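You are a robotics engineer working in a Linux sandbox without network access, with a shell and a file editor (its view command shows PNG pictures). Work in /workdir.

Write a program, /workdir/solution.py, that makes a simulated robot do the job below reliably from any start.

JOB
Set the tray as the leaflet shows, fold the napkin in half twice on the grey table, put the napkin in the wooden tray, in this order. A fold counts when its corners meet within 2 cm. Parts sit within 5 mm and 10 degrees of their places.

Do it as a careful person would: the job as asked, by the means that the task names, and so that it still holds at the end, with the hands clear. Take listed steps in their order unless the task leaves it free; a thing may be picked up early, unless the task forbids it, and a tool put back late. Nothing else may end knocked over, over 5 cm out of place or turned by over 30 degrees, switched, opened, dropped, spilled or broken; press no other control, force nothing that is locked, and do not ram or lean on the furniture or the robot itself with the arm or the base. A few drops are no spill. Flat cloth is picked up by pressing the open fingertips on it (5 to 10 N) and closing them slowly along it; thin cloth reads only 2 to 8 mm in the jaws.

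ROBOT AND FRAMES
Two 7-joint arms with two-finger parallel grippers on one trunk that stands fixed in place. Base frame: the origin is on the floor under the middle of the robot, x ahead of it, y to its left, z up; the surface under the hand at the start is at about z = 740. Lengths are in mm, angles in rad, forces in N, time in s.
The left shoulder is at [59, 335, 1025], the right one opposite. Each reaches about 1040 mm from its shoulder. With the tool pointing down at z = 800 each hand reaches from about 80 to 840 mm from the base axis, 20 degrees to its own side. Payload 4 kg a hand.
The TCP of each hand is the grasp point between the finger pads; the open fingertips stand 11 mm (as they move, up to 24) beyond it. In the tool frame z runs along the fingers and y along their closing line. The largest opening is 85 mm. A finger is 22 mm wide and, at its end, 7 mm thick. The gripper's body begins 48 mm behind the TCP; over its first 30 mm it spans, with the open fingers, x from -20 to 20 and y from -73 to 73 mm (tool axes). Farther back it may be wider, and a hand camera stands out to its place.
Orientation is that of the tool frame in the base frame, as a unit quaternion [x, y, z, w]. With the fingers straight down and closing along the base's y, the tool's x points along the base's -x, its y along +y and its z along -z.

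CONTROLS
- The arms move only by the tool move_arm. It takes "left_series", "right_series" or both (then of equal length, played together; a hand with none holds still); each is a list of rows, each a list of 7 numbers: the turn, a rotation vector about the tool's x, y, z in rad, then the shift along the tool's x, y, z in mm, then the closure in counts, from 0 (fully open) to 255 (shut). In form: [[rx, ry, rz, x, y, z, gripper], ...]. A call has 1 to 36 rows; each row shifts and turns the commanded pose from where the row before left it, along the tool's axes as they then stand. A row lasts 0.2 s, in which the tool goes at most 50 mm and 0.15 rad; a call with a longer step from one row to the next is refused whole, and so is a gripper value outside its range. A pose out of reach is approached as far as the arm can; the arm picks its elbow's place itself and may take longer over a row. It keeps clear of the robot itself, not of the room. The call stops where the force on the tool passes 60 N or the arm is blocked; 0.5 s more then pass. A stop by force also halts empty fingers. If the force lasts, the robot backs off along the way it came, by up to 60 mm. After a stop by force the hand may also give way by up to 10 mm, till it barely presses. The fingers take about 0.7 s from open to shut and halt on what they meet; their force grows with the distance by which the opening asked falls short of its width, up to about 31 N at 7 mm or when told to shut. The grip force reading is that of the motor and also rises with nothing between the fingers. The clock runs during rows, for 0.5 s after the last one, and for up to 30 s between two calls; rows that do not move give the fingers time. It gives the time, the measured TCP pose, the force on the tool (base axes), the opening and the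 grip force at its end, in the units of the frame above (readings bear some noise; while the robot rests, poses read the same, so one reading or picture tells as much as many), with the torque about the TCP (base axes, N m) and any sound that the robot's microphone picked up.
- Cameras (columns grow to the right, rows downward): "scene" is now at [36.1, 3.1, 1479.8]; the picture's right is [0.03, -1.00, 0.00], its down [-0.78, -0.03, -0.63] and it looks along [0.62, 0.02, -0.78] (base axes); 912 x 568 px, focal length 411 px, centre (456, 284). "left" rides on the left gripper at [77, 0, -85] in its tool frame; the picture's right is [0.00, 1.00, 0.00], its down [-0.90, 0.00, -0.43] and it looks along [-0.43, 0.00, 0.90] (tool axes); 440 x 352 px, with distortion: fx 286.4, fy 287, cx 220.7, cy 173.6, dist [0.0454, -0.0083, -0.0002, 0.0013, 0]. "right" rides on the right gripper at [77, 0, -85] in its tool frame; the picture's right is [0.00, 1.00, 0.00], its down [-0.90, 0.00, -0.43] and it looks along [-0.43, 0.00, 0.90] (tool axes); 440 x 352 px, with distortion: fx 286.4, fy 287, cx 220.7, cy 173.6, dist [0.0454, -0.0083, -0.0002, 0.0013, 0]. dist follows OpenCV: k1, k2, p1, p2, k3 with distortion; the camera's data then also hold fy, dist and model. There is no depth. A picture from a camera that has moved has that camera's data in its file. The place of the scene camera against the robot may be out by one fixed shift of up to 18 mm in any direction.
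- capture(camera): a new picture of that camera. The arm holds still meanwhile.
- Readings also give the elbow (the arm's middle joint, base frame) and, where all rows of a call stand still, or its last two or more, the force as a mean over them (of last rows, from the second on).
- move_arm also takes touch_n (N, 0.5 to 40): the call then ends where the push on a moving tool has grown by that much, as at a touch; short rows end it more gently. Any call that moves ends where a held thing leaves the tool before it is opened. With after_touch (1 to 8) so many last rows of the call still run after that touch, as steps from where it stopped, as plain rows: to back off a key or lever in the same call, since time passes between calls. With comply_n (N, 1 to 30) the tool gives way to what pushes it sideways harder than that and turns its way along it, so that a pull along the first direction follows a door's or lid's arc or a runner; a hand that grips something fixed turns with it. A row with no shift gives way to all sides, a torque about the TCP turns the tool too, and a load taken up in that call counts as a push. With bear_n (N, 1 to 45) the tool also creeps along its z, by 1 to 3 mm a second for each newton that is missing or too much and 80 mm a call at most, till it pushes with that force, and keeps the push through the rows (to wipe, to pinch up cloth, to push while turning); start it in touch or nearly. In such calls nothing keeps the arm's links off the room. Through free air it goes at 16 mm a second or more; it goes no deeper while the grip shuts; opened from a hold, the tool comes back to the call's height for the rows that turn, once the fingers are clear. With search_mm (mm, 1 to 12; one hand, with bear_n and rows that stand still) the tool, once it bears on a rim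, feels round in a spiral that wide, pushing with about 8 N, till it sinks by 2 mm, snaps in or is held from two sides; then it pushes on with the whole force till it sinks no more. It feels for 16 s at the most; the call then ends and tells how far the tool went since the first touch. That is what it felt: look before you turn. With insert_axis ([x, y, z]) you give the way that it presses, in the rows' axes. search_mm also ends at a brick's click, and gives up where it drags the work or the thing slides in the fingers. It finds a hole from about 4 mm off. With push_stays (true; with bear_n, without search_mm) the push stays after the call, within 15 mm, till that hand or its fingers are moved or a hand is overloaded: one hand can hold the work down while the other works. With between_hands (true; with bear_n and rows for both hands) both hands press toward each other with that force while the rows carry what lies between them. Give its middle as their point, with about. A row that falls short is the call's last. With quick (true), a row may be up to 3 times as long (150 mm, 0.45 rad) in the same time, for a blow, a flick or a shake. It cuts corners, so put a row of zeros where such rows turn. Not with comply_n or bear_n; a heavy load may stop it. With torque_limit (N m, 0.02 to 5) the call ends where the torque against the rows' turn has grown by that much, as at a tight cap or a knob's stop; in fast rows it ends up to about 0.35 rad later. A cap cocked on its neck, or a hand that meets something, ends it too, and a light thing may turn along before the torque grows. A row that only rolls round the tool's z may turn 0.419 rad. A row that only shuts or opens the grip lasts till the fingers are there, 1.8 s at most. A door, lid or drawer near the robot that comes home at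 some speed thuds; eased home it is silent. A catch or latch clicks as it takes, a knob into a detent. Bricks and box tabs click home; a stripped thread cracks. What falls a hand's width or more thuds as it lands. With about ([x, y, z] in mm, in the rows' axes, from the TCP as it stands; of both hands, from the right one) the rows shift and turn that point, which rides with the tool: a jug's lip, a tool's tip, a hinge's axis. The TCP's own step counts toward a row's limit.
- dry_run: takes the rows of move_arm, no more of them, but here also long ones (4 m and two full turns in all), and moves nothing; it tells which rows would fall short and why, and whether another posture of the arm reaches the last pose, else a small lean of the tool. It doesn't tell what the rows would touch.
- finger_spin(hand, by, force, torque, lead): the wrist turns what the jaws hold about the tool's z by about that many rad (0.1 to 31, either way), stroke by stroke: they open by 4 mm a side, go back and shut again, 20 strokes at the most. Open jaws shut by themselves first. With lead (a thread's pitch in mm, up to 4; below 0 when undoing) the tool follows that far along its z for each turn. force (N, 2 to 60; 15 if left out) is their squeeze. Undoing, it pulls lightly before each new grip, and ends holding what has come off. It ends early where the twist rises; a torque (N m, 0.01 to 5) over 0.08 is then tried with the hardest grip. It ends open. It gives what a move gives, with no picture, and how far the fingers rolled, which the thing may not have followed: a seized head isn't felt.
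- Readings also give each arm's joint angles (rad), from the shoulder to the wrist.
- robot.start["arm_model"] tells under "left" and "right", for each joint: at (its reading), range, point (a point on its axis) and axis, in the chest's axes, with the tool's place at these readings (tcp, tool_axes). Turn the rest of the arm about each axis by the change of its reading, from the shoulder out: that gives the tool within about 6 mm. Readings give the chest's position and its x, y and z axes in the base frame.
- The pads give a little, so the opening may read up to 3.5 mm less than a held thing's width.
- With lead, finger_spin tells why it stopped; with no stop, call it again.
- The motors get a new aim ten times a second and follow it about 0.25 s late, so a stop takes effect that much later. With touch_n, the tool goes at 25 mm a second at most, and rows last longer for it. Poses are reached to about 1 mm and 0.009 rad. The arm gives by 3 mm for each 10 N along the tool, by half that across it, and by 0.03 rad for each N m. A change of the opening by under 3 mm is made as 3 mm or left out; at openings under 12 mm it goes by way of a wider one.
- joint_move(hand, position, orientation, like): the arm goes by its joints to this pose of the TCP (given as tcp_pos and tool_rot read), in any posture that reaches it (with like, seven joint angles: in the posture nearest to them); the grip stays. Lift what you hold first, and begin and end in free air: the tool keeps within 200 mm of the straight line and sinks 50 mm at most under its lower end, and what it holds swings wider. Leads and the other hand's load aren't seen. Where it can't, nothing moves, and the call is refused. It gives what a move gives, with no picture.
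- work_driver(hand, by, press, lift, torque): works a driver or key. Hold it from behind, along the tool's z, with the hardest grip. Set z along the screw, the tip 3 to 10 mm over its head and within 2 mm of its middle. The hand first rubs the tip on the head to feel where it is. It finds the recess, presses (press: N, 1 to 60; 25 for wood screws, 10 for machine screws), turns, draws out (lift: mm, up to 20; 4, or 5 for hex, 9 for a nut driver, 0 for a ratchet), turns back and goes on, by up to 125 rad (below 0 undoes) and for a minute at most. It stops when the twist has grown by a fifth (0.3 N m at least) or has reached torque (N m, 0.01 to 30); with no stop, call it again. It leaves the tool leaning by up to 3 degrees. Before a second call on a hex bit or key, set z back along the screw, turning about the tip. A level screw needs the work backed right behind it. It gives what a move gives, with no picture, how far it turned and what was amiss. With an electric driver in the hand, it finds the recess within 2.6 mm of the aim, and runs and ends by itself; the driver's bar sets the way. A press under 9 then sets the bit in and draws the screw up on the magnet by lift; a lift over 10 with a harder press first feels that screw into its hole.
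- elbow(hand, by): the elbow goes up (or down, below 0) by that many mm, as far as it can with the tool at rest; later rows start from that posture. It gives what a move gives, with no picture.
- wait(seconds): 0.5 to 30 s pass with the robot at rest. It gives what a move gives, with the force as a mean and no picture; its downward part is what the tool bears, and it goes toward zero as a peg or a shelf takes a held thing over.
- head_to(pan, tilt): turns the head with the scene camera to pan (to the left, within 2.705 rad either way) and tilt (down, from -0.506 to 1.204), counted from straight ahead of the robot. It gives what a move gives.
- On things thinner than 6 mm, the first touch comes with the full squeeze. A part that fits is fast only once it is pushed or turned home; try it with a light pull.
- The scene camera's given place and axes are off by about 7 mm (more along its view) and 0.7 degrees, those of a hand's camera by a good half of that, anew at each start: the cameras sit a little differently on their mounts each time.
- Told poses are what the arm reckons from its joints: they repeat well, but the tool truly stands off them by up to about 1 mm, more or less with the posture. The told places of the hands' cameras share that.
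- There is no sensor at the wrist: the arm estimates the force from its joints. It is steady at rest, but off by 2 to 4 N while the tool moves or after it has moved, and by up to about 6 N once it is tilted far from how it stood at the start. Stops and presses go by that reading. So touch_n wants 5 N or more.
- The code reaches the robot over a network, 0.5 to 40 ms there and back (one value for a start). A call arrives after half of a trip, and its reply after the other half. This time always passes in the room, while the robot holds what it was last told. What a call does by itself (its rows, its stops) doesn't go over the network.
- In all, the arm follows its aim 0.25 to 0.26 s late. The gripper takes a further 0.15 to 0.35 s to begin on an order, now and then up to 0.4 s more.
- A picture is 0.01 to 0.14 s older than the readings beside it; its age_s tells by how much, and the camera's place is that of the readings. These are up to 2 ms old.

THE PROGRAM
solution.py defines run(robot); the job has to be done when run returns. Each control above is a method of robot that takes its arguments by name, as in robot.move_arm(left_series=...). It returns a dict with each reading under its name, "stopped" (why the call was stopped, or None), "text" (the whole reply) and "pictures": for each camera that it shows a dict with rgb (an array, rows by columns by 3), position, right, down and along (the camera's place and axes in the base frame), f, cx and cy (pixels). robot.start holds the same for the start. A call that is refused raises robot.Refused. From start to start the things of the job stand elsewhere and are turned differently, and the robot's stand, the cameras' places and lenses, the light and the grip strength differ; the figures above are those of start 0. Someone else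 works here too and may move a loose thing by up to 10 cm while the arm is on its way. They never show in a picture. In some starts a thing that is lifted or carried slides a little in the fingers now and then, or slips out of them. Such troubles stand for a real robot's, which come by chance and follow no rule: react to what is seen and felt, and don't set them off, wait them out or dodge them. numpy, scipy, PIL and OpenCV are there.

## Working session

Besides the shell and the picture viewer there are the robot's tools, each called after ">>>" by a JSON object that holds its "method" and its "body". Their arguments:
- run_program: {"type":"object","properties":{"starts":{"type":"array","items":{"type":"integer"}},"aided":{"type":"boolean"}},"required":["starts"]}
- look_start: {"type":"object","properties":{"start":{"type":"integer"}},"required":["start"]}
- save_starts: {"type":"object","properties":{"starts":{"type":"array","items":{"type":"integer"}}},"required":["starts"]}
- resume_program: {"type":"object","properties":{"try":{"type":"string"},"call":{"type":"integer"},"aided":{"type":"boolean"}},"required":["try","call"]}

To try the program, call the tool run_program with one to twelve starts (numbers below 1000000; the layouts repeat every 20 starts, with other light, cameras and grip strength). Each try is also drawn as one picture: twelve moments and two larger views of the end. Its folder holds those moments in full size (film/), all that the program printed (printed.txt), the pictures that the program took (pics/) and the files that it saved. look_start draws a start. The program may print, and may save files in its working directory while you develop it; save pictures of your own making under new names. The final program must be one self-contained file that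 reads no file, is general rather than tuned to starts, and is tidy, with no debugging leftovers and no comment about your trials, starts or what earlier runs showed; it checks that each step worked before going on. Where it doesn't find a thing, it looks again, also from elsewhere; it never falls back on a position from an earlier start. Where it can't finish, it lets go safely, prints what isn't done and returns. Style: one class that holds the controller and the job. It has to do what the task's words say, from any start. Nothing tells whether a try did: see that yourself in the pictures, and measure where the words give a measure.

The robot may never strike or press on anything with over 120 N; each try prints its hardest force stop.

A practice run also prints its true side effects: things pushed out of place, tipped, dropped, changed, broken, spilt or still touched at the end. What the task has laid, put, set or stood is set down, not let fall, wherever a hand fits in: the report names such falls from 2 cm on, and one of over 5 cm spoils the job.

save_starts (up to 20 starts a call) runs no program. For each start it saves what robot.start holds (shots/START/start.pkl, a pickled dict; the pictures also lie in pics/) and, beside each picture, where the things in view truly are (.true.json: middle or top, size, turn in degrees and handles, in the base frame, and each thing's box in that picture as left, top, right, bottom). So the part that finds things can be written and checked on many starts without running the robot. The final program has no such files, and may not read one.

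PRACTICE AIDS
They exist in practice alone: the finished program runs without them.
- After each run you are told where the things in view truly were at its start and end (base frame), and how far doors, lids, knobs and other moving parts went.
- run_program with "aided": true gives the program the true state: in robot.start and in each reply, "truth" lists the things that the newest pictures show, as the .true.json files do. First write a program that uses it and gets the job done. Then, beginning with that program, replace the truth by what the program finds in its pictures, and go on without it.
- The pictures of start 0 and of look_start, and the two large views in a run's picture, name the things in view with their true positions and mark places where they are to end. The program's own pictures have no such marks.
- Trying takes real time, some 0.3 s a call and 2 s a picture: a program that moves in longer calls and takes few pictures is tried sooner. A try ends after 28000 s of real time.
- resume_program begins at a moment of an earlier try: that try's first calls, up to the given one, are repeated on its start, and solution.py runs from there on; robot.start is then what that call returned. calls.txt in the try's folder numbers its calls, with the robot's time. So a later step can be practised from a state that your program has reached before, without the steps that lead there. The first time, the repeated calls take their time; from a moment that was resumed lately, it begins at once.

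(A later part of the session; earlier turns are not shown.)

>>> {"method": "run_program", "body": {"starts": [252,253,254,255,256,257,258,259,225,226,230,231], "aided": true}}

```text
start 252: the program ran to its end; ended at 299 s after 132 calls; force stops 0; side effects: none; picture: runs/059_start252/film.png
truly, at the start (base frame, mm): breakfast tray middle [616.0, -148.0, 751.0], turned -91.0 degrees; egg cup middle [341.0, -107.0, 758.0], turned 84.0 degrees; boiled egg middle [366.0, 189.0, 768.0], turned 38.0 degrees; egg cup middle [444.0, -159.0, 758.0], turned 91.0 degrees; boiled egg middle [440.0, -83.0, 772.0], turned 96.0 degrees; egg spoon middle [404.0, -214.0, 748.0], turned -88.0 degrees; egg spoon middle [410.0, -295.0, 748.0], turned -116.0 degrees; salt pot middle [348.0, -380.0, 768.0], turned -77.0 degrees; pepper pot middle [404.0, -379.0, 768.0], turned -15.0 degrees; mustard pot middle [536.0, -391.0, 757.0], turned 106.0 degrees; mustard lid middle [374.0, 94.0, 754.0], turned 9.0 degrees; napkin middle [592.0, 283.0, 740.0], its own corners [[413.0, 415.0, 741.0], [460.0, 116.0, 741.0], [761.0, 157.0, 741.0], [714.0, 456.0, 741.0]], 100% lying open; grey table top [647.0, 34.0, 740.0], turned 90.0 degrees; wooden tray top [618.0, -68.0, 748.0], turned -91.0 degrees; pulp holder middle [436.0, -46.0, 749.0], turned 96.0 degrees
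truly, at the end (base frame, mm): breakfast tray middle [616.0, -148.0, 751.0], turned -91.0 degrees; egg cup middle [341.0, -107.0, 758.0], turned 84.0 degrees; boiled egg middle [619.0, -208.0, 780.0], turned -21.0 degrees; egg cup middle [444.0, -159.0, 758.0], turned 91.0 degrees; boiled egg middle [440.0, -83.0, 772.0], turned 96.0 degrees; mustard lid middle [618.0, -283.0, 772.0], turned -45.0 degrees; napkin middle [614.0, -61.0, 752.0], its own corners [[543.0, 12.0, 749.0], [544.0, 9.0, 749.0], [555.0, 19.0, 750.0], [560.0, 20.0, 750.0]], 27% lying open; grey table top [647.0, 34.0, 740.0], turned 90.0 degrees; wooden tray top [618.0, -68.0, 748.0], turned -91.0 degrees

start 253: the program ran to its end; ended at 280 s after 117 calls; force stops 0; side effects: none; picture: runs/059_start253/film.png
truly, at the start (base frame, mm): breakfast tray middle [659.0, -137.0, 751.0], turned -92.0 degrees; egg cup middle [403.0, -153.0, 758.0], turned 93.0 degrees; boiled egg middle [409.0, 40.0, 772.0], turned 85.0 degrees; egg cup middle [490.0, -140.0, 758.0], turned 89.0 degrees; boiled egg middle [403.0, -33.0, 772.0], turned 85.0 degrees; egg spoon middle [460.0, -214.0, 748.0], turned -100.0 degrees; egg spoon middle [458.0, -293.0, 748.0], turned -97.0 degrees; salt pot middle [453.0, -369.0, 768.0], turned -73.0 degrees; pepper pot middle [386.0, -405.0, 768.0], turned -19.0 degrees; mustard pot middle [603.0, -385.0, 757.0], turned -42.0 degrees; mustard lid middle [401.0, 203.0, 754.0], turned -108.0 degrees; napkin middle [605.0, 246.0, 740.0], its own corners [[455.0, 410.0, 741.0], [442.0, 108.0, 741.0], [745.0, 89.0, 741.0], [758.0, 391.0, 741.0]], 100% lying open; grey table top [697.0, 34.0, 740.0], turned 90.0 degrees; wooden tray top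 [661.0, -57.0, 748.0], turned -92.0 degrees; pulp holder middle [406.0, 3.0, 749.0], turned 85.0 degrees
truly, at the end (base frame, mm): breakfast tray middle [659.0, -137.0, 751.0], turned -92.0 degrees; boiled egg middle [661.0, -198.0, 780.0], turned 39.0 degrees; boiled egg middle [403.0, -33.0, 772.0], turned 85.0 degrees; mustard lid middle [656.0, -273.0, 772.0], turned -166.0 degrees; napkin middle [657.0, -56.0, 752.0], its own corners [[591.0, 17.0, 751.0], [591.0, 15.0, 750.0], [594.0, 28.0, 750.0], [600.0, 30.0, 749.0]], 28% lying open; wooden tray top [661.0, -57.0, 748.0], turned -92.0 degrees

start 254: the program ran to its end; ended at 316 s after 127 calls; force stops 0; side effects: none; picture: runs/059_start254/film.png
truly, at the start (base frame, mm): breakfast tray middle [710.0, -150.0, 751.0], turned -94.0 degrees; egg cup middle [421.0, -44.0, 758.0], turned 157.0 degrees; boiled egg middle [520.0, 32.0, 772.0], turned 84.0 degrees; egg cup middle [506.0, -146.0, 758.0], turned 106.0 degrees; boiled egg middle [513.0, -42.0, 772.0], turned 84.0 degrees; egg spoon middle [471.0, -210.0, 748.0], turned -97.0 degrees; egg spoon middle [495.0, -264.0, 748.0], turned -88.0 degrees; salt pot middle [434.0, -386.0, 768.0], turned 130.0 degrees; pepper pot middle [460.0, -316.0, 768.0], turned 122.0 degrees; mustard pot middle [520.0, -330.0, 757.0], turned 90.0 degrees; mustard lid middle [477.0, 215.0, 754.0], turned -40.0 degrees; napkin middle [686.0, 256.0, 740.0], its own corners [[531.0, 415.0, 741.0], [528.0, 113.0, 741.0], [832.0, 104.0, 741.0], [834.0, 406.0, 741.0]], 100% lying open; grey table top [747.0, 34.0, 740.0], turned 90.0 degrees; wooden tray top [716.0, -71.0, 748.0], turned -94.0 degrees; pulp holder middle [517.0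, -5.0, 749.0], turned 84.0 degrees
truly, at the end (base frame, mm): breakfast tray middle [710.0, -150.0, 751.0], turned -94.0 degrees; egg cup middle [421.0, -44.0, 758.0], turned 157.0 degrees; boiled egg middle [710.0, -212.0, 780.0], turned 45.0 degrees; boiled egg middle [513.0, -42.0, 772.0], turned 84.0 degrees; mustard lid middle [701.0, -284.0, 772.0], turned -99.0 degrees; napkin middle [713.0, -72.0, 751.0], its own corners [[646.0, 9.0, 749.0], [647.0, 5.0, 749.0], [661.0, 13.0, 750.0], [667.0, 14.0, 749.0]], 28% lying open; grey table top [747.0, 34.0, 740.0], turned 90.0 degrees; wooden tray top [716.0, -71.0, 748.0], turned -94.0 degrees

start 255: the program ran to its end; ended at 275 s after 117 calls; force stops 0; side effects: none; picture: runs/059_start255/film.png
truly, at the start (base frame, mm): breakfast tray middle [598.0, -92.0, 751.0], turned -87.0 degrees; egg cup middle [389.0, -93.0, 758.0], turned 67.0 degrees; boiled egg middle [389.0, 59.0, 772.0], turned 88.0 degrees; egg cup middle [349.0, -324.0, 758.0], turned -102.0 degrees; boiled egg middle [387.0, -15.0, 772.0], turned 88.0 degrees; egg spoon middle [399.0, -179.0, 748.0], turned -98.0 degrees; egg spoon middle [316.0, -219.0, 748.0], turned 178.0 degrees; salt pot middle [597.0, -337.0, 768.0], turned 112.0 degrees; pepper pot middle [376.0, -244.0, 768.0], turned 87.0 degrees; mustard pot middle [433.0, -279.0, 757.0], turned -72.0 degrees; mustard lid middle [333.0, 150.0, 754.0], turned -107.0 degrees; napkin middle [551.0, 303.0, 740.0], its own corners [[372.0, 434.0, 741.0], [419.0, 136.0, 741.0], [720.0, 177.0, 741.0], [673.0, 475.0, 741.0]], 100% lying open; grey table top [647.0, 84.0, 740.0], turned 90.0 degrees; wooden tray top [594.0, -12.0, 748.0], turned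 -87.0 degrees; pulp holder middle [388.0, 22.0, 749.0], turned 88.0 degrees; breakfast leaflet middle [868.0, -111.0, 873.0], turned -91.0 degrees
truly, at the end (base frame, mm): breakfast tray middle [598.0, -92.0, 751.0], turned -87.0 degrees; boiled egg middle [603.0, -154.0, 780.0], turned 38.0 degrees; boiled egg middle [387.0, -15.0, 772.0], turned 88.0 degrees; napkin middle [597.0, -12.0, 752.0], its own corners [[520.0, 51.0, 749.0], [518.0, 47.0, 749.0], [533.0, 65.0, 750.0], [540.0, 67.0, 750.0]], 28% lying open; grey table top [647.0, 84.0, 740.0], turned 90.0 degrees; wooden tray top [594.0, -12.0, 748.0], turned -87.0 degrees

start 256: the program ran to its end; ended at 304 s after 128 calls; force stops 0; side effects: none; picture: runs/059_start256/film.png
truly, at the start (base frame, mm): breakfast tray middle [698.0, -54.0, 751.0], turned -91.0 degrees; egg cup middle [444.0, -41.0, 758.0], turned 100.0 degrees; boiled egg middle [459.0, 116.0, 772.0], turned 84.0 degrees; egg cup middle [537.0, -56.0, 758.0], turned 96.0 degrees; boiled egg middle [451.0, 43.0, 772.0], turned 84.0 degrees; egg spoon middle [468.0, -117.0, 748.0], turned -97.0 degrees; egg spoon middle [495.0, -165.0, 748.0], turned -88.0 degrees; salt pot middle [444.0, -211.0, 768.0], turned -84.0 degrees; pepper pot middle [501.0, -278.0, 768.0], turned 13.0 degrees; mustard pot middle [599.0, -297.0, 757.0], turned -131.0 degrees; mustard lid middle [449.0, 274.0, 754.0], turned 3.0 degrees; napkin middle [682.0, 334.0, 740.0], its own corners [[546.0, 509.0, 741.0], [508.0, 209.0, 741.0], [809.0, 166.0, 741.0], [847.0, 466.0, 741.0]], 100% lying open; grey table top [747.0, 134.0, 740.0], turned 90.0 degrees; wooden tray top [699.0, 26.0, 748.0], turned -91.0 degrees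; pulp holder middle [455.0, 79.0, 749.0], turned 84.0 degrees; breakfast leaflet middle [932.0, 9.0, 873.0], turned -89.0 degrees
truly, at the end (base frame, mm): breakfast tray middle [698.0, -54.0, 751.0], turned -91.0 degrees; egg cup middle [444.0, -41.0, 758.0], turned 100.0 degrees; boiled egg middle [700.0, -114.0, 780.0], turned 36.0 degrees; egg cup middle [537.0, -56.0, 758.0], turned 96.0 degrees; boiled egg middle [451.0, 43.0, 772.0], turned 84.0 degrees; mustard lid middle [695.0, -189.0, 772.0], turned -54.0 degrees; napkin middle [695.0, 35.0, 752.0], its own corners [[628.0, 103.0, 750.0], [627.0, 101.0, 750.0], [636.0, 117.0, 750.0], [640.0, 119.0, 749.0]], 28% lying open; grey table top [747.0, 134.0, 740.0], turned 90.0 degrees

start 257: the program ran to its end; ended at 326 s after 140 calls; force stops 0; side effects: none; picture: runs/059_start257/film.png
truly, at the start (base frame, mm): breakfast tray middle [722.0, -145.0, 751.0], turned -88.0 degrees; egg cup middle [541.0, -78.0, 758.0], turned 63.0 degrees; boiled egg middle [456.0, 61.0, 772.0], turned 94.0 degrees; egg cup middle [485.0, -376.0, 758.0], turned -67.0 degrees; boiled egg middle [460.0, -91.0, 768.0], turned -125.0 degrees; egg spoon middle [511.0, -180.0, 748.0], turned -95.0 degrees; egg spoon middle [528.0, -271.0, 748.0], turned -102.0 degrees; salt pot middle [555.0, -339.0, 768.0], turned 70.0 degrees; pepper pot middle [441.0, -313.0, 768.0], turned 86.0 degrees; mustard pot middle [671.0, -387.0, 757.0], turned 81.0 degrees; mustard lid middle [459.0, 150.0, 754.0], turned -66.0 degrees; napkin middle [691.0, 238.0, 740.0], its own corners [[545.0, 406.0, 741.0], [525.0, 104.0, 741.0], [828.0, 78.0, 741.0], [848.0, 379.0, 741.0]], 100% lying open; grey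 table top [747.0, 34.0, 740.0], turned 90.0 degrees; wooden tray top [719.0, -65.0, 748.0], turned -88.0 degrees; pulp holder middle [458.0, 24.0, 749.0], turned 94.0 degrees
truly, at the end (base frame, mm): breakfast tray middle [722.0, -145.0, 751.0], turned -88.0 degrees; egg cup middle [541.0, -78.0, 758.0], turned 63.0 degrees; boiled egg middle [725.0, -206.0, 780.0], turned 49.0 degrees; boiled egg middle [460.0, -91.0, 768.0], turned -125.0 degrees; egg spoon middle [511.0, -180.0, 748.0], turned -95.0 degrees; mustard lid middle [729.0, -280.0, 772.0], turned -116.0 degrees; napkin middle [721.0, -60.0, 752.0], its own corners [[646.0, 5.0, 749.0], [645.0, -1.0, 749.0], [658.0, 21.0, 750.0], [664.0, 22.0, 750.0]], 29% lying open; grey table top [747.0, 34.0, 740.0], turned 90.0 degrees

start 258: the program ran to its end; ended at 298 s after 128 calls; force stops 0; side effects: none; picture: runs/059_start258/film.png
truly, at the start (base frame, mm): breakfast tray middle [679.0, -93.0, 751.0], turned -85.0 degrees; egg cup middle [377.0, -107.0, 758.0], turned -8.0 degrees; boiled egg middle [415.0, 56.0, 772.0], turned 108.0 degrees; egg cup middle [453.0, -108.0, 758.0], turned 83.0 degrees; boiled egg middle [438.0, -14.0, 772.0], turned 108.0 degrees; egg spoon middle [437.0, -170.0, 748.0], turned -89.0 degrees; egg spoon middle [438.0, -238.0, 748.0], turned -87.0 degrees; salt pot middle [383.0, -324.0, 768.0], turned 156.0 degrees; pepper pot middle [501.0, -287.0, 768.0], turned 113.0 degrees; mustard pot middle [491.0, -350.0, 757.0], turned 139.0 degrees; mustard lid middle [405.0, 136.0, 754.0], turned -88.0 degrees; napkin middle [637.0, 301.0, 740.0], its own corners [[497.0, 474.0, 741.0], [466.0, 173.0, 741.0], [768.0, 136.0, 741.0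], [799.0, 436.0, 741.0]], 100% lying open; grey table top [697.0, 84.0, 740.0], turned 90.0 degrees; wooden tray top [672.0, -13.0, 748.0], turned -85.0 degrees; pulp holder middle [426.0, 21.0, 749.0], turned 108.0 degrees; breakfast leaflet middle [924.0, -60.0, 873.0], turned -90.0 degrees
truly, at the end (base frame, mm): breakfast tray middle [679.0, -93.0, 751.0], turned -85.0 degrees; boiled egg middle [687.0, -155.0, 780.0], turned 60.0 degrees; boiled egg middle [438.0, -14.0, 772.0], turned 108.0 degrees; mustard lid middle [692.0, -228.0, 772.0], turned -140.0 degrees; napkin middle [675.0, -10.0, 751.0], its own corners [[593.0, 44.0, 750.0], [593.0, 41.0, 749.0], [605.0, 66.0, 750.0], [609.0, 68.0, 750.0]], 29% lying open; wooden tray top [672.0, -13.0, 748.0], turned -85.0 degrees

start 259: the program ran to its end; ended at 314 s after 128 calls; force stops 0; side effects: none; picture: runs/059_start259/film.png
truly, at the start (base frame, mm): breakfast tray middle [723.0, -129.0, 751.0], turned -90.0 degrees; egg cup middle [469.0, -70.0, 758.0], turned 69.0 degrees; boiled egg middle [472.0, 190.0, 768.0], turned 94.0 degrees; egg cup middle [554.0, -150.0, 758.0], turned 64.0 degrees; boiled egg middle [552.0, -62.0, 772.0], turned 93.0 degrees; egg spoon middle [475.0, -221.0, 748.0], turned -92.0 degrees; egg spoon middle [649.0, -410.0, 748.0], turned -166.0 degrees; salt pot middle [530.0, -282.0, 768.0], turned 95.0 degrees; pepper pot middle [465.0, -319.0, 768.0], turned -1.0 degrees; mustard pot middle [528.0, -342.0, 757.0], turned 144.0 degrees; mustard lid middle [474.0, 105.0, 754.0], turned 82.0 degrees; napkin middle [706.0, 262.0, 740.0], its own corners [[578.0, 443.0, 741.0], [528.0, 145.0, 741.0], [827.0, 89.0, 741.0],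 [877.0, 387.0, 741.0]], 100% lying open; grey table top [747.0, 34.0, 740.0], turned 90.0 degrees; wooden tray top [724.0, -49.0, 748.0], turned -90.0 degrees; pulp holder middle [550.0, -25.0, 749.0], turned 93.0 degrees
truly, at the end (base frame, mm): breakfast tray middle [723.0, -129.0, 751.0], turned -90.0 degrees; egg cup middle [469.0, -70.0, 758.0], turned 69.0 degrees; boiled egg middle [727.0, -190.0, 780.0], turned 43.0 degrees; boiled egg middle [552.0, -62.0, 772.0], turned 93.0 degrees; mustard lid middle [724.0, -265.0, 772.0], turned 37.0 degrees; napkin middle [721.0, -44.0, 751.0], its own corners [[649.0, 22.0, 750.0], [650.0, 20.0, 749.0], [659.0, 37.0, 750.0], [662.0, 38.0, 749.0]], 28% lying open; wooden tray top [724.0, -49.0, 748.0], turned -90.0 degrees

start 225: the program ran to its end; ended at 316 s after 133 calls; force stops 0; side effects: none; picture: runs/059_start225/film.png
truly, at the start (base frame, mm): breakfast tray middle [644.0, -90.0, 751.0], turned 87.0 degrees; egg cup middle [410.0, -52.0, 758.0], turned 84.0 degrees; boiled egg middle [449.0, 97.0, 772.0], turned 69.0 degrees; egg cup middle [481.0, -54.0, 758.0], turned 90.0 degrees; boiled egg middle [412.0, 276.0, 768.0], turned -155.0 degrees; egg spoon middle [445.0, -116.0, 748.0], turned -92.0 degrees; egg spoon middle [436.0, -166.0, 748.0], turned -96.0 degrees; salt pot middle [449.0, -222.0, 768.0], turned 5.0 degrees; pepper pot middle [387.0, -270.0, 768.0], turned -178.0 degrees; mustard pot middle [452.0, -294.0, 757.0], turned -106.0 degrees; mustard lid middle [411.0, 200.0, 754.0], turned -10.0 degrees; napkin middle [635.0, 379.0, 740.0], its own corners [[461.0, 516.0, 741.0], [497.0, 216.0, 741.0], [799.0, 247.0, 741.0], [763.0, 547.0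, 741.0]], 100% lying open; grey table top [697.0, 134.0, 740.0], turned 90.0 degrees; wooden tray top [640.0, -170.0, 748.0], turned 87.0 degrees; pulp holder middle [436.0, 62.0, 749.0], turned 69.0 degrees
truly, at the end (base frame, mm): breakfast tray middle [644.0, -90.0, 751.0], turned 87.0 degrees; boiled egg middle [721.0, -31.0, 780.0], turned 20.0 degrees; boiled egg middle [646.0, -28.0, 780.0], turned 140.0 degrees; mustard lid middle [651.0, 46.0, 772.0], turned -68.0 degrees; napkin middle [636.0, -164.0, 752.0], its own corners [[570.0, -94.0, 751.0], [567.0, -95.0, 750.0], [576.0, -81.0, 750.0], [579.0, -81.0, 750.0]], 28% lying open; grey table top [697.0, 134.0, 740.0], turned 90.0 degrees

start 226: the program ran to its end; ended at 302 s after 130 calls; force stops 0; side effects: none; picture: runs/059_start226/film.png
truly, at the start (base frame, mm): breakfast tray middle [580.0, -93.0, 751.0], turned 93.0 degrees; egg cup middle [398.0, -15.0, 758.0], turned 114.0 degrees; boiled egg middle [313.0, 108.0, 772.0], turned 85.0 degrees; egg cup middle [374.0, -98.0, 758.0], turned 99.0 degrees; boiled egg middle [306.0, 34.0, 772.0], turned 85.0 degrees; egg spoon middle [320.0, -165.0, 748.0], turned -84.0 degrees; egg spoon middle [323.0, -381.0, 748.0], turned 171.0 degrees; salt pot middle [334.0, -277.0, 768.0], turned -170.0 degrees; pepper pot middle [419.0, -210.0, 768.0], turned -90.0 degrees; mustard pot middle [393.0, -312.0, 757.0], turned 60.0 degrees; mustard lid middle [308.0, 180.0, 754.0], turned -77.0 degrees; napkin middle [512.0, 347.0, 740.0], its own corners [[354.0, 503.0, 741.0], [357.0, 200.0, 741.0], [660.0, 198.0, 741.0], [657.0, 500.0, 741.0]], 100% lying open; grey table top [597.0, 84.0, 740.0], turned 90.0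 degrees; wooden tray top [584.0, -173.0, 748.0], turned 93.0 degrees; pulp holder middle [309.0, 71.0, 749.0], turned 85.0 degrees; breakfast leaflet middle [827.0, -97.0, 873.0], turned -92.0 degrees
truly, at the end (base frame, mm): breakfast tray middle [580.0, -93.0, 751.0], turned 93.0 degrees; egg cup middle [398.0, -15.0, 758.0], turned 114.0 degrees; napkin middle [584.0, -166.0, 752.0], its own corners [[506.0, -107.0, 750.0], [505.0, -109.0, 749.0], [514.0, -93.0, 749.0], [517.0, -92.0, 749.0]], 28% lying open; grey table top [597.0, 84.0, 740.0], turned 90.0 degrees

start 230: the program ran to its end; ended at 309 s after 127 calls; force stops 0; side effects: none; picture: runs/059_start230/film.png
truly, at the start (base frame, mm): breakfast tray middle [565.0, -252.0, 751.0], turned -87.0 degrees; egg cup middle [305.0, -129.0, 758.0], turned 85.0 degrees; boiled egg middle [323.0, 38.0, 772.0], turned 117.0 degrees; egg cup middle [389.0, -147.0, 758.0], turned 82.0 degrees; boiled egg middle [357.0, -28.0, 772.0], turned 117.0 degrees; egg spoon middle [323.0, -211.0, 748.0], turned -97.0 degrees; egg spoon middle [324.0, -263.0, 748.0], turned -89.0 degrees; salt pot middle [266.0, -346.0, 768.0], turned 148.0 degrees; pepper pot middle [339.0, -336.0, 768.0], turned -153.0 degrees; mustard pot middle [394.0, -398.0, 757.0], turned 138.0 degrees; mustard lid middle [491.0, 25.0, 754.0], turned -176.0 degrees; napkin middle [532.0, 280.0, 740.0], its own corners [[361.0, 422.0, 741.0], [390.0, 121.0, 741.0], [693.0, 144.0, 741.0], [664.0, 445.0, 741.0]], 100% lying open; grey table top [597.0, 34.0, 740.0], turned 90.0 degrees; wooden tray top [561.0, -172.0, 748.0], turned -87.0 degrees; pulp holder middle [340.0, 5.0, 749.0], turned 117.0 degrees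; breakfast leaflet middle [830.0, -83.0, 873.0], turned -91.0 degrees
truly, at the end (base frame, mm): breakfast tray middle [565.0, -252.0, 751.0], turned -87.0 degrees; mustard lid middle [577.0, -387.0, 772.0], turned 145.0 degrees; napkin middle [560.0, -169.0, 751.0], its own corners [[484.0, -100.0, 749.0], [484.0, -103.0, 749.0], [498.0, -93.0, 750.0], [503.0, -93.0, 749.0]], 27% lying open; grey table top [597.0, 34.0, 740.0], turned 90.0 degrees

start 231: the program ran to its end; ended at 305 s after 127 calls; force stops 0; side effects: none; picture: runs/059_start231/film.png
truly, at the start (base frame, mm): breakfast tray middle [612.0, -140.0, 751.0], turned -97.0 degrees; egg cup middle [347.0, -126.0, 758.0], turned 89.0 degrees; boiled egg middle [404.0, 36.0, 772.0], turned 81.0 degrees; egg cup middle [426.0, -120.0, 758.0], turned 74.0 degrees; boiled egg middle [392.0, -37.0, 772.0], turned 81.0 degrees; egg spoon middle [368.0, -216.0, 748.0], turned -96.0 degrees; egg spoon middle [399.0, -262.0, 748.0], turned -92.0 degrees; salt pot middle [415.0, -379.0, 768.0], turned -39.0 degrees; pepper pot middle [329.0, -402.0, 768.0], turned 175.0 degrees; mustard pot middle [341.0, -324.0, 757.0], turned -32.0 degrees; mustard lid middle [350.0, 147.0, 754.0], turned -135.0 degrees; napkin middle [577.0, 242.0, 740.0], its own corners [[417.0, 396.0, 741.0], [424.0, 93.0, 741.0], [727.0, 94.0, 741.0], [721.0, 397.0, 741.0]], 100% lying open; grey table top [647.0, 34.0, 740.0], turned 90.0 degrees; wooden tray top [621.0, -60.0, 748.0], turned -97.0 degrees; pulp holder middle [398.0, 0.0, 749.0], turned 81.0 degrees; breakfast leaflet middle [870.0, -178.0, 873.0], turned -90.0 degrees
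truly, at the end (base frame, mm): breakfast tray middle [612.0, -140.0, 751.0], turned -97.0 degrees; boiled egg middle [610.0, -201.0, 780.0], turned 34.0 degrees; egg cup middle [426.0, -120.0, 758.0], turned 74.0 degrees; boiled egg middle [392.0, -37.0, 772.0], turned 81.0 degrees; napkin middle [622.0, -60.0, 751.0], its own corners [[565.0, 26.0, 749.0], [559.0, 24.0, 749.0], [589.0, 28.0, 750.0], [589.0, 26.0, 749.0]], 28% lying open; grey table top [647.0, 34.0, 740.0], turned 90.0 degrees; wooden tray top [621.0, -60.0, 748.0], turned -97.0 degrees
```

```bash
cd /workdir; ls; ls bak; diff -r bak/src_058 src; grep -h '^EY' runs/059_*/log.txt | head -40
```

```text
__pycache__
bak
exp
pics
runs
shots
solution.py
src
start0
tools
view
src_048
src_053
src_058
diff -r bak/src_058/dev.py src/dev.py
19c19,21
<             if 'left_elbow' in r: s.ey=max(s.ey,r['left_elbow'][1])
---
>             if 'left_elbow' in r:
>                 s.ey=max(s.ey,r['left_elbow'][1])
>                 if r['left_elbow'][1]>365 and name!='capture': log('EY',s.n,name[:5],*[np.round(r[k]).astype(int).tolist() for k in('left_elbow','left_tcp_pos','right_tcp_pos')],np.round(r['left_joint angles'],1).tolist())
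diff -r bak/src_058/e_napkin.py src/e_napkin.py
121c121
<             if stopped or "out of reach" in self.now["text"]:
---
>             if stopped or max(np.linalg.norm(self.pose(hand)[0] - pose[0]) for hand, pose in stage.items()) > 20:
202c202
<             return {hand: self.reach(hand, middle + side * (half + 2) * toward(yaw) + height * Z, tool(yaw), sway=X)
---
>             return {hand: self.reach(hand, middle + side * (half + 2) * toward(yaw) + height * Z, tool(yaw))
255c255
<         start, depth = flat(self.tips("right")) + TABLE * Z, CLAMP_DEPTH + 5
---
>         start, depth = flat(self.tips("right")) + TABLE * Z, CLAMP_DEPTH + 7
257c257
<         rise = ((0.03, 40, 0.3, 0), (0.2, 100, 0.9, 0), (0.4, 125, 1.5, 0), (0.57, 115, 2.1, 10))
---
>         rise = ((0.03, 40, 0.3, 0), (0.2, 100, 0.9, 0), (0.4, 125, 1.5, 0), (0.565, 115, 2.1, 12))
259,260c259,260
<         fall = ((-85, 75, 2.6), (-50, 35, 2.9))
<         self.follow([stage(strip.corners[3] + (x, depth, height), turn, 10) for x, height, turn in fall], 12)
---
>         fall = ((-87, 75, 2.6), (-52, 35, 2.9))
>         self.follow([stage(strip.corners[3] + (x, depth, height), turn, 12) for x, height, turn in fall], 12)
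262,263c262
<         self.follow([stage(corner + (-24, depth, 18), np.pi, slant - 1)], 12)
<         self.smooth_tuck()
---
>         self.follow([stage(corner + (-24, depth, 17), np.pi, slant - 2)], 12)
264a264
>         self.smooth_tuck()
diff -r bak/src_058/final.txt src/final.txt
1052c1052
<             if stopped or "out of reach" in self.now["text"]:
---
>             if stopped or max(np.linalg.norm(self.pose(hand)[0] - pose[0]) for hand, pose in stage.items()) > 20:
1133c1133
<             return {hand: self.reach(hand, middle + side * (half + 2) * toward(yaw) + height * Z, tool(yaw), sway=X)
---
>             return {hand: self.reach(hand, middle + side * (half + 2) * toward(yaw) + height * Z, tool(yaw))
1186c1186
<         start, depth = flat(self.tips("right")) + TABLE * Z, CLAMP_DEPTH + 5
---
>         start, depth = flat(self.tips("right")) + TABLE * Z, CLAMP_DEPTH + 7
1188c1188
<         rise = ((0.03, 40, 0.3, 0), (0.2, 100, 0.9, 0), (0.4, 125, 1.5, 0), (0.57, 115, 2.1, 10))
---
>         rise = ((0.03, 40, 0.3, 0), (0.2, 100, 0.9, 0), (0.4, 125, 1.5, 0), (0.565, 115, 2.1, 12))
1190,1191c1190,1191
<         fall = ((-85, 75, 2.6), (-50, 35, 2.9))
<         self.follow([stage(strip.corners[3] + (x, depth, height), turn, 10) for x, height, turn in fall], 12)
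---
>         fall = ((-87, 75, 2.6), (-52, 35, 2.9))
>         self.follow([stage(strip.corners[3] + (x, depth, height), turn, 12) for x, height, turn in fall], 12)
1193,1194c1193
<         self.follow([stage(corner + (-24, depth, 18), np.pi, slant - 1)], 12)
<         self.smooth_tuck()
---
>         self.follow([stage(corner + (-24, depth, 17), np.pi, slant - 2)], 12)
1195a1195
>         self.smooth_tuck()
EY 100 move_ [235, 377, 1405] [403, 271, 851] [740, -335, 1140] [-0.2, 0.5, -0.5, 2.1, 0.3, 0.7, 0.2]
EY 101 move_ [198, 376, 1420] [403, 270, 895] [740, -335, 1140] [-0.3, 0.4, -0.6, 2.0, 0.3, 0.8, 0.3]
EY 76 move_ [299, 366, 1369] [456, 337, 829] [441, 216, 831] [-0.1, 0.6, -0.2, 1.8, 0.1, 0.9, -1.7]
EY 77 move_ [343, 373, 1333] [491, 337, 794] [475, 216, 791] [-0.1, 0.8, -0.2, 1.7, 0.1, 0.9, -1.7]
EY 79 move_ [363, 369, 1315] [509, 335, 777] [500, 212, 773] [-0.1, 0.8, -0.2, 1.6, 0.1, 0.9, -1.7]
EY 80 move_ [362, 369, 1315] [509, 338, 776] [498, 214, 774] [-0.1, 0.8, -0.2, 1.6, 0.2, 0.9, -1.7]
EY 81 move_ [362, 369, 1315] [509, 338, 776] [488, 163, 848] [-0.1, 0.8, -0.2, 1.6, 0.2, 0.9, -1.7]
EY 82 move_ [362, 369, 1315] [509, 338, 776] [488, 163, 848] [-0.1, 0.8, -0.2, 1.6, 0.2, 0.9, -1.7]
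EY 83 move_ [339, 367, 1337] [510, 337, 822] [487, 163, 848] [-0.1, 0.7, -0.2, 1.6, 0.1, 1.0, -1.7]
EY 84 move_ [293, 366, 1373] [479, 338, 813] [487, 163, 848] [-0.1, 0.6, -0.2, 1.9, 0.1, 0.6, -1.7]
EY 85 move_ [362, 367, 1316] [570, 337, 774] [488, 163, 848] [-0.1, 0.8, -0.1, 1.6, 0.2, 0.7, -1.7]
EY 86 move_ [311, 367, 1361] [569, 337, 874] [488, 163, 848] [-0.1, 0.6, -0.2, 1.5, 0.1, 1.0, -1.7]
EY 87 move_ [301, 366, 1368] [568, 337, 895] [488, 163, 848] [-0.1, 0.6, -0.2, 1.5, 0.1, 1.0, -1.6]
EY 32 move_ [388, 384, 1282] [597, 231, 795] [321, 230, 795] [-0.1, 0.9, -0.6, 1.4, 0.6, 1.0, -0.6]
EY 33 move_ [393, 390, 1275] [596, 244, 776] [321, 244, 777] [-0.2, 0.9, -0.6, 1.5, 0.6, 0.9, -0.6]
EY 34 move_ [392, 398, 1275] [596, 254, 773] [321, 254, 772] [-0.2, 0.9, -0.6, 1.5, 0.6, 0.9, -0.6]
EY 35 move_ [391, 398, 1275] [595, 253, 773] [322, 254, 773] [-0.2, 0.9, -0.6, 1.5, 0.6, 0.9, -0.6]
EY 36 move_ [373, 411, 1295] [599, 276, 814] [317, 275, 813] [-0.2, 0.9, -0.6, 1.4, 0.6, 1.0, -0.5]
EY 37 move_ [355, 410, 1315] [596, 274, 855] [321, 273, 855] [-0.2, 0.8, -0.6, 1.4, 0.5, 1.1, -0.5]
EY 38 move_ [355, 410, 1314] [596, 273, 854] [321, 124, 935] [-0.2, 0.8, -0.6, 1.4, 0.5, 1.1, -0.5]
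EY 39 move_ [355, 410, 1314] [596, 273, 854] [321, 124, 935] [-0.2, 0.8, -0.6, 1.4, 0.5, 1.1, -0.5]
EY 40 move_ [340, 411, 1328] [596, 274, 896] [321, 124, 935] [-0.3, 0.8, -0.7, 1.4, 0.5, 1.2, -0.5]
EY 47 move_ [387, 380, 1284] [597, 232, 794] [320, 231, 794] [-0.1, 0.9, -0.6, 1.4, 0.6, 0.9, -0.6]
EY 48 move_ [392, 388, 1276] [598, 244, 776] [320, 245, 778] [-0.2, 0.9, -0.6, 1.5, 0.6, 0.9, -0.6]
EY 49 move_ [391, 393, 1277] [597, 255, 773] [320, 254, 773] [-0.2, 0.9, -0.6, 1.5, 0.6, 0.9, -0.6]
EY 50 move_ [391, 392, 1277] [599, 254, 773] [318, 254, 771] [-0.2, 0.9, -0.6, 1.5, 0.6, 0.9, -0.6]
EY 51 move_ [370, 407, 1299] [597, 274, 815] [320, 275, 815] [-0.2, 0.9, -0.6, 1.5, 0.5, 1.0, -0.5]
EY 52 move_ [356, 406, 1314] [597, 274, 854] [320, 274, 854] [-0.2, 0.8, -0.6, 1.4, 0.5, 1.1, -0.5]
EY 53 move_ [356, 406, 1314] [597, 274, 854] [321, 123, 934] [-0.2, 0.8, -0.6, 1.4, 0.5, 1.1, -0.5]
EY 54 move_ [356, 406, 1314] [597, 274, 854] [320, 123, 934] [-0.2, 0.8, -0.6, 1.4, 0.5, 1.1, -0.5]
EY 55 move_ [341, 404, 1329] [597, 274, 895] [320, 123, 934] [-0.2, 0.8, -0.6, 1.4, 0.5, 1.2, -0.5]
EY 32 move_ [417, 401, 1235] [647, 232, 796] [371, 231, 796] [-0.2, 1.1, -0.8, 1.2, 0.7, 1.1, -0.6]
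EY 33 move_ [421, 411, 1226] [647, 244, 776] [370, 244, 776] [-0.2, 1.1, -0.8, 1.2, 0.7, 1.1, -0.6]
EY 34 move_ [419, 417, 1226] [647, 254, 772] [370, 254, 772] [-0.2, 1.1, -0.7, 1.3, 0.7, 1.1, -0.6]
EY 35 move_ [419, 415, 1227] [648, 253, 773] [369, 254, 772] [-0.2, 1.1, -0.7, 1.3, 0.7, 1.1, -0.6]
EY 36 move_ [402, 429, 1249] [646, 275, 814] [370, 273, 815] [-0.3, 1.0, -0.8, 1.2, 0.7, 1.1, -0.5]
EY 37 move_ [392, 426, 1264] [647, 274, 854] [370, 274, 854] [-0.3, 1.0, -0.8, 1.2, 0.7, 1.2, -0.5]
EY 38 move_ [393, 426, 1264] [647, 273, 855] [370, 124, 934] [-0.3, 1.0, -0.8, 1.2, 0.7, 1.2, -0.5]
EY 39 move_ [393, 426, 1264] [647, 273, 855] [370, 124, 934] [-0.3, 1.0, -0.8, 1.2, 0.7, 1.2, -0.5]
EY 40 move_ [382, 421, 1280] [647, 273, 895] [370, 124, 934] [-0.3, 0.9, -0.8, 1.1, 0.6, 1.3, -0.5]
```

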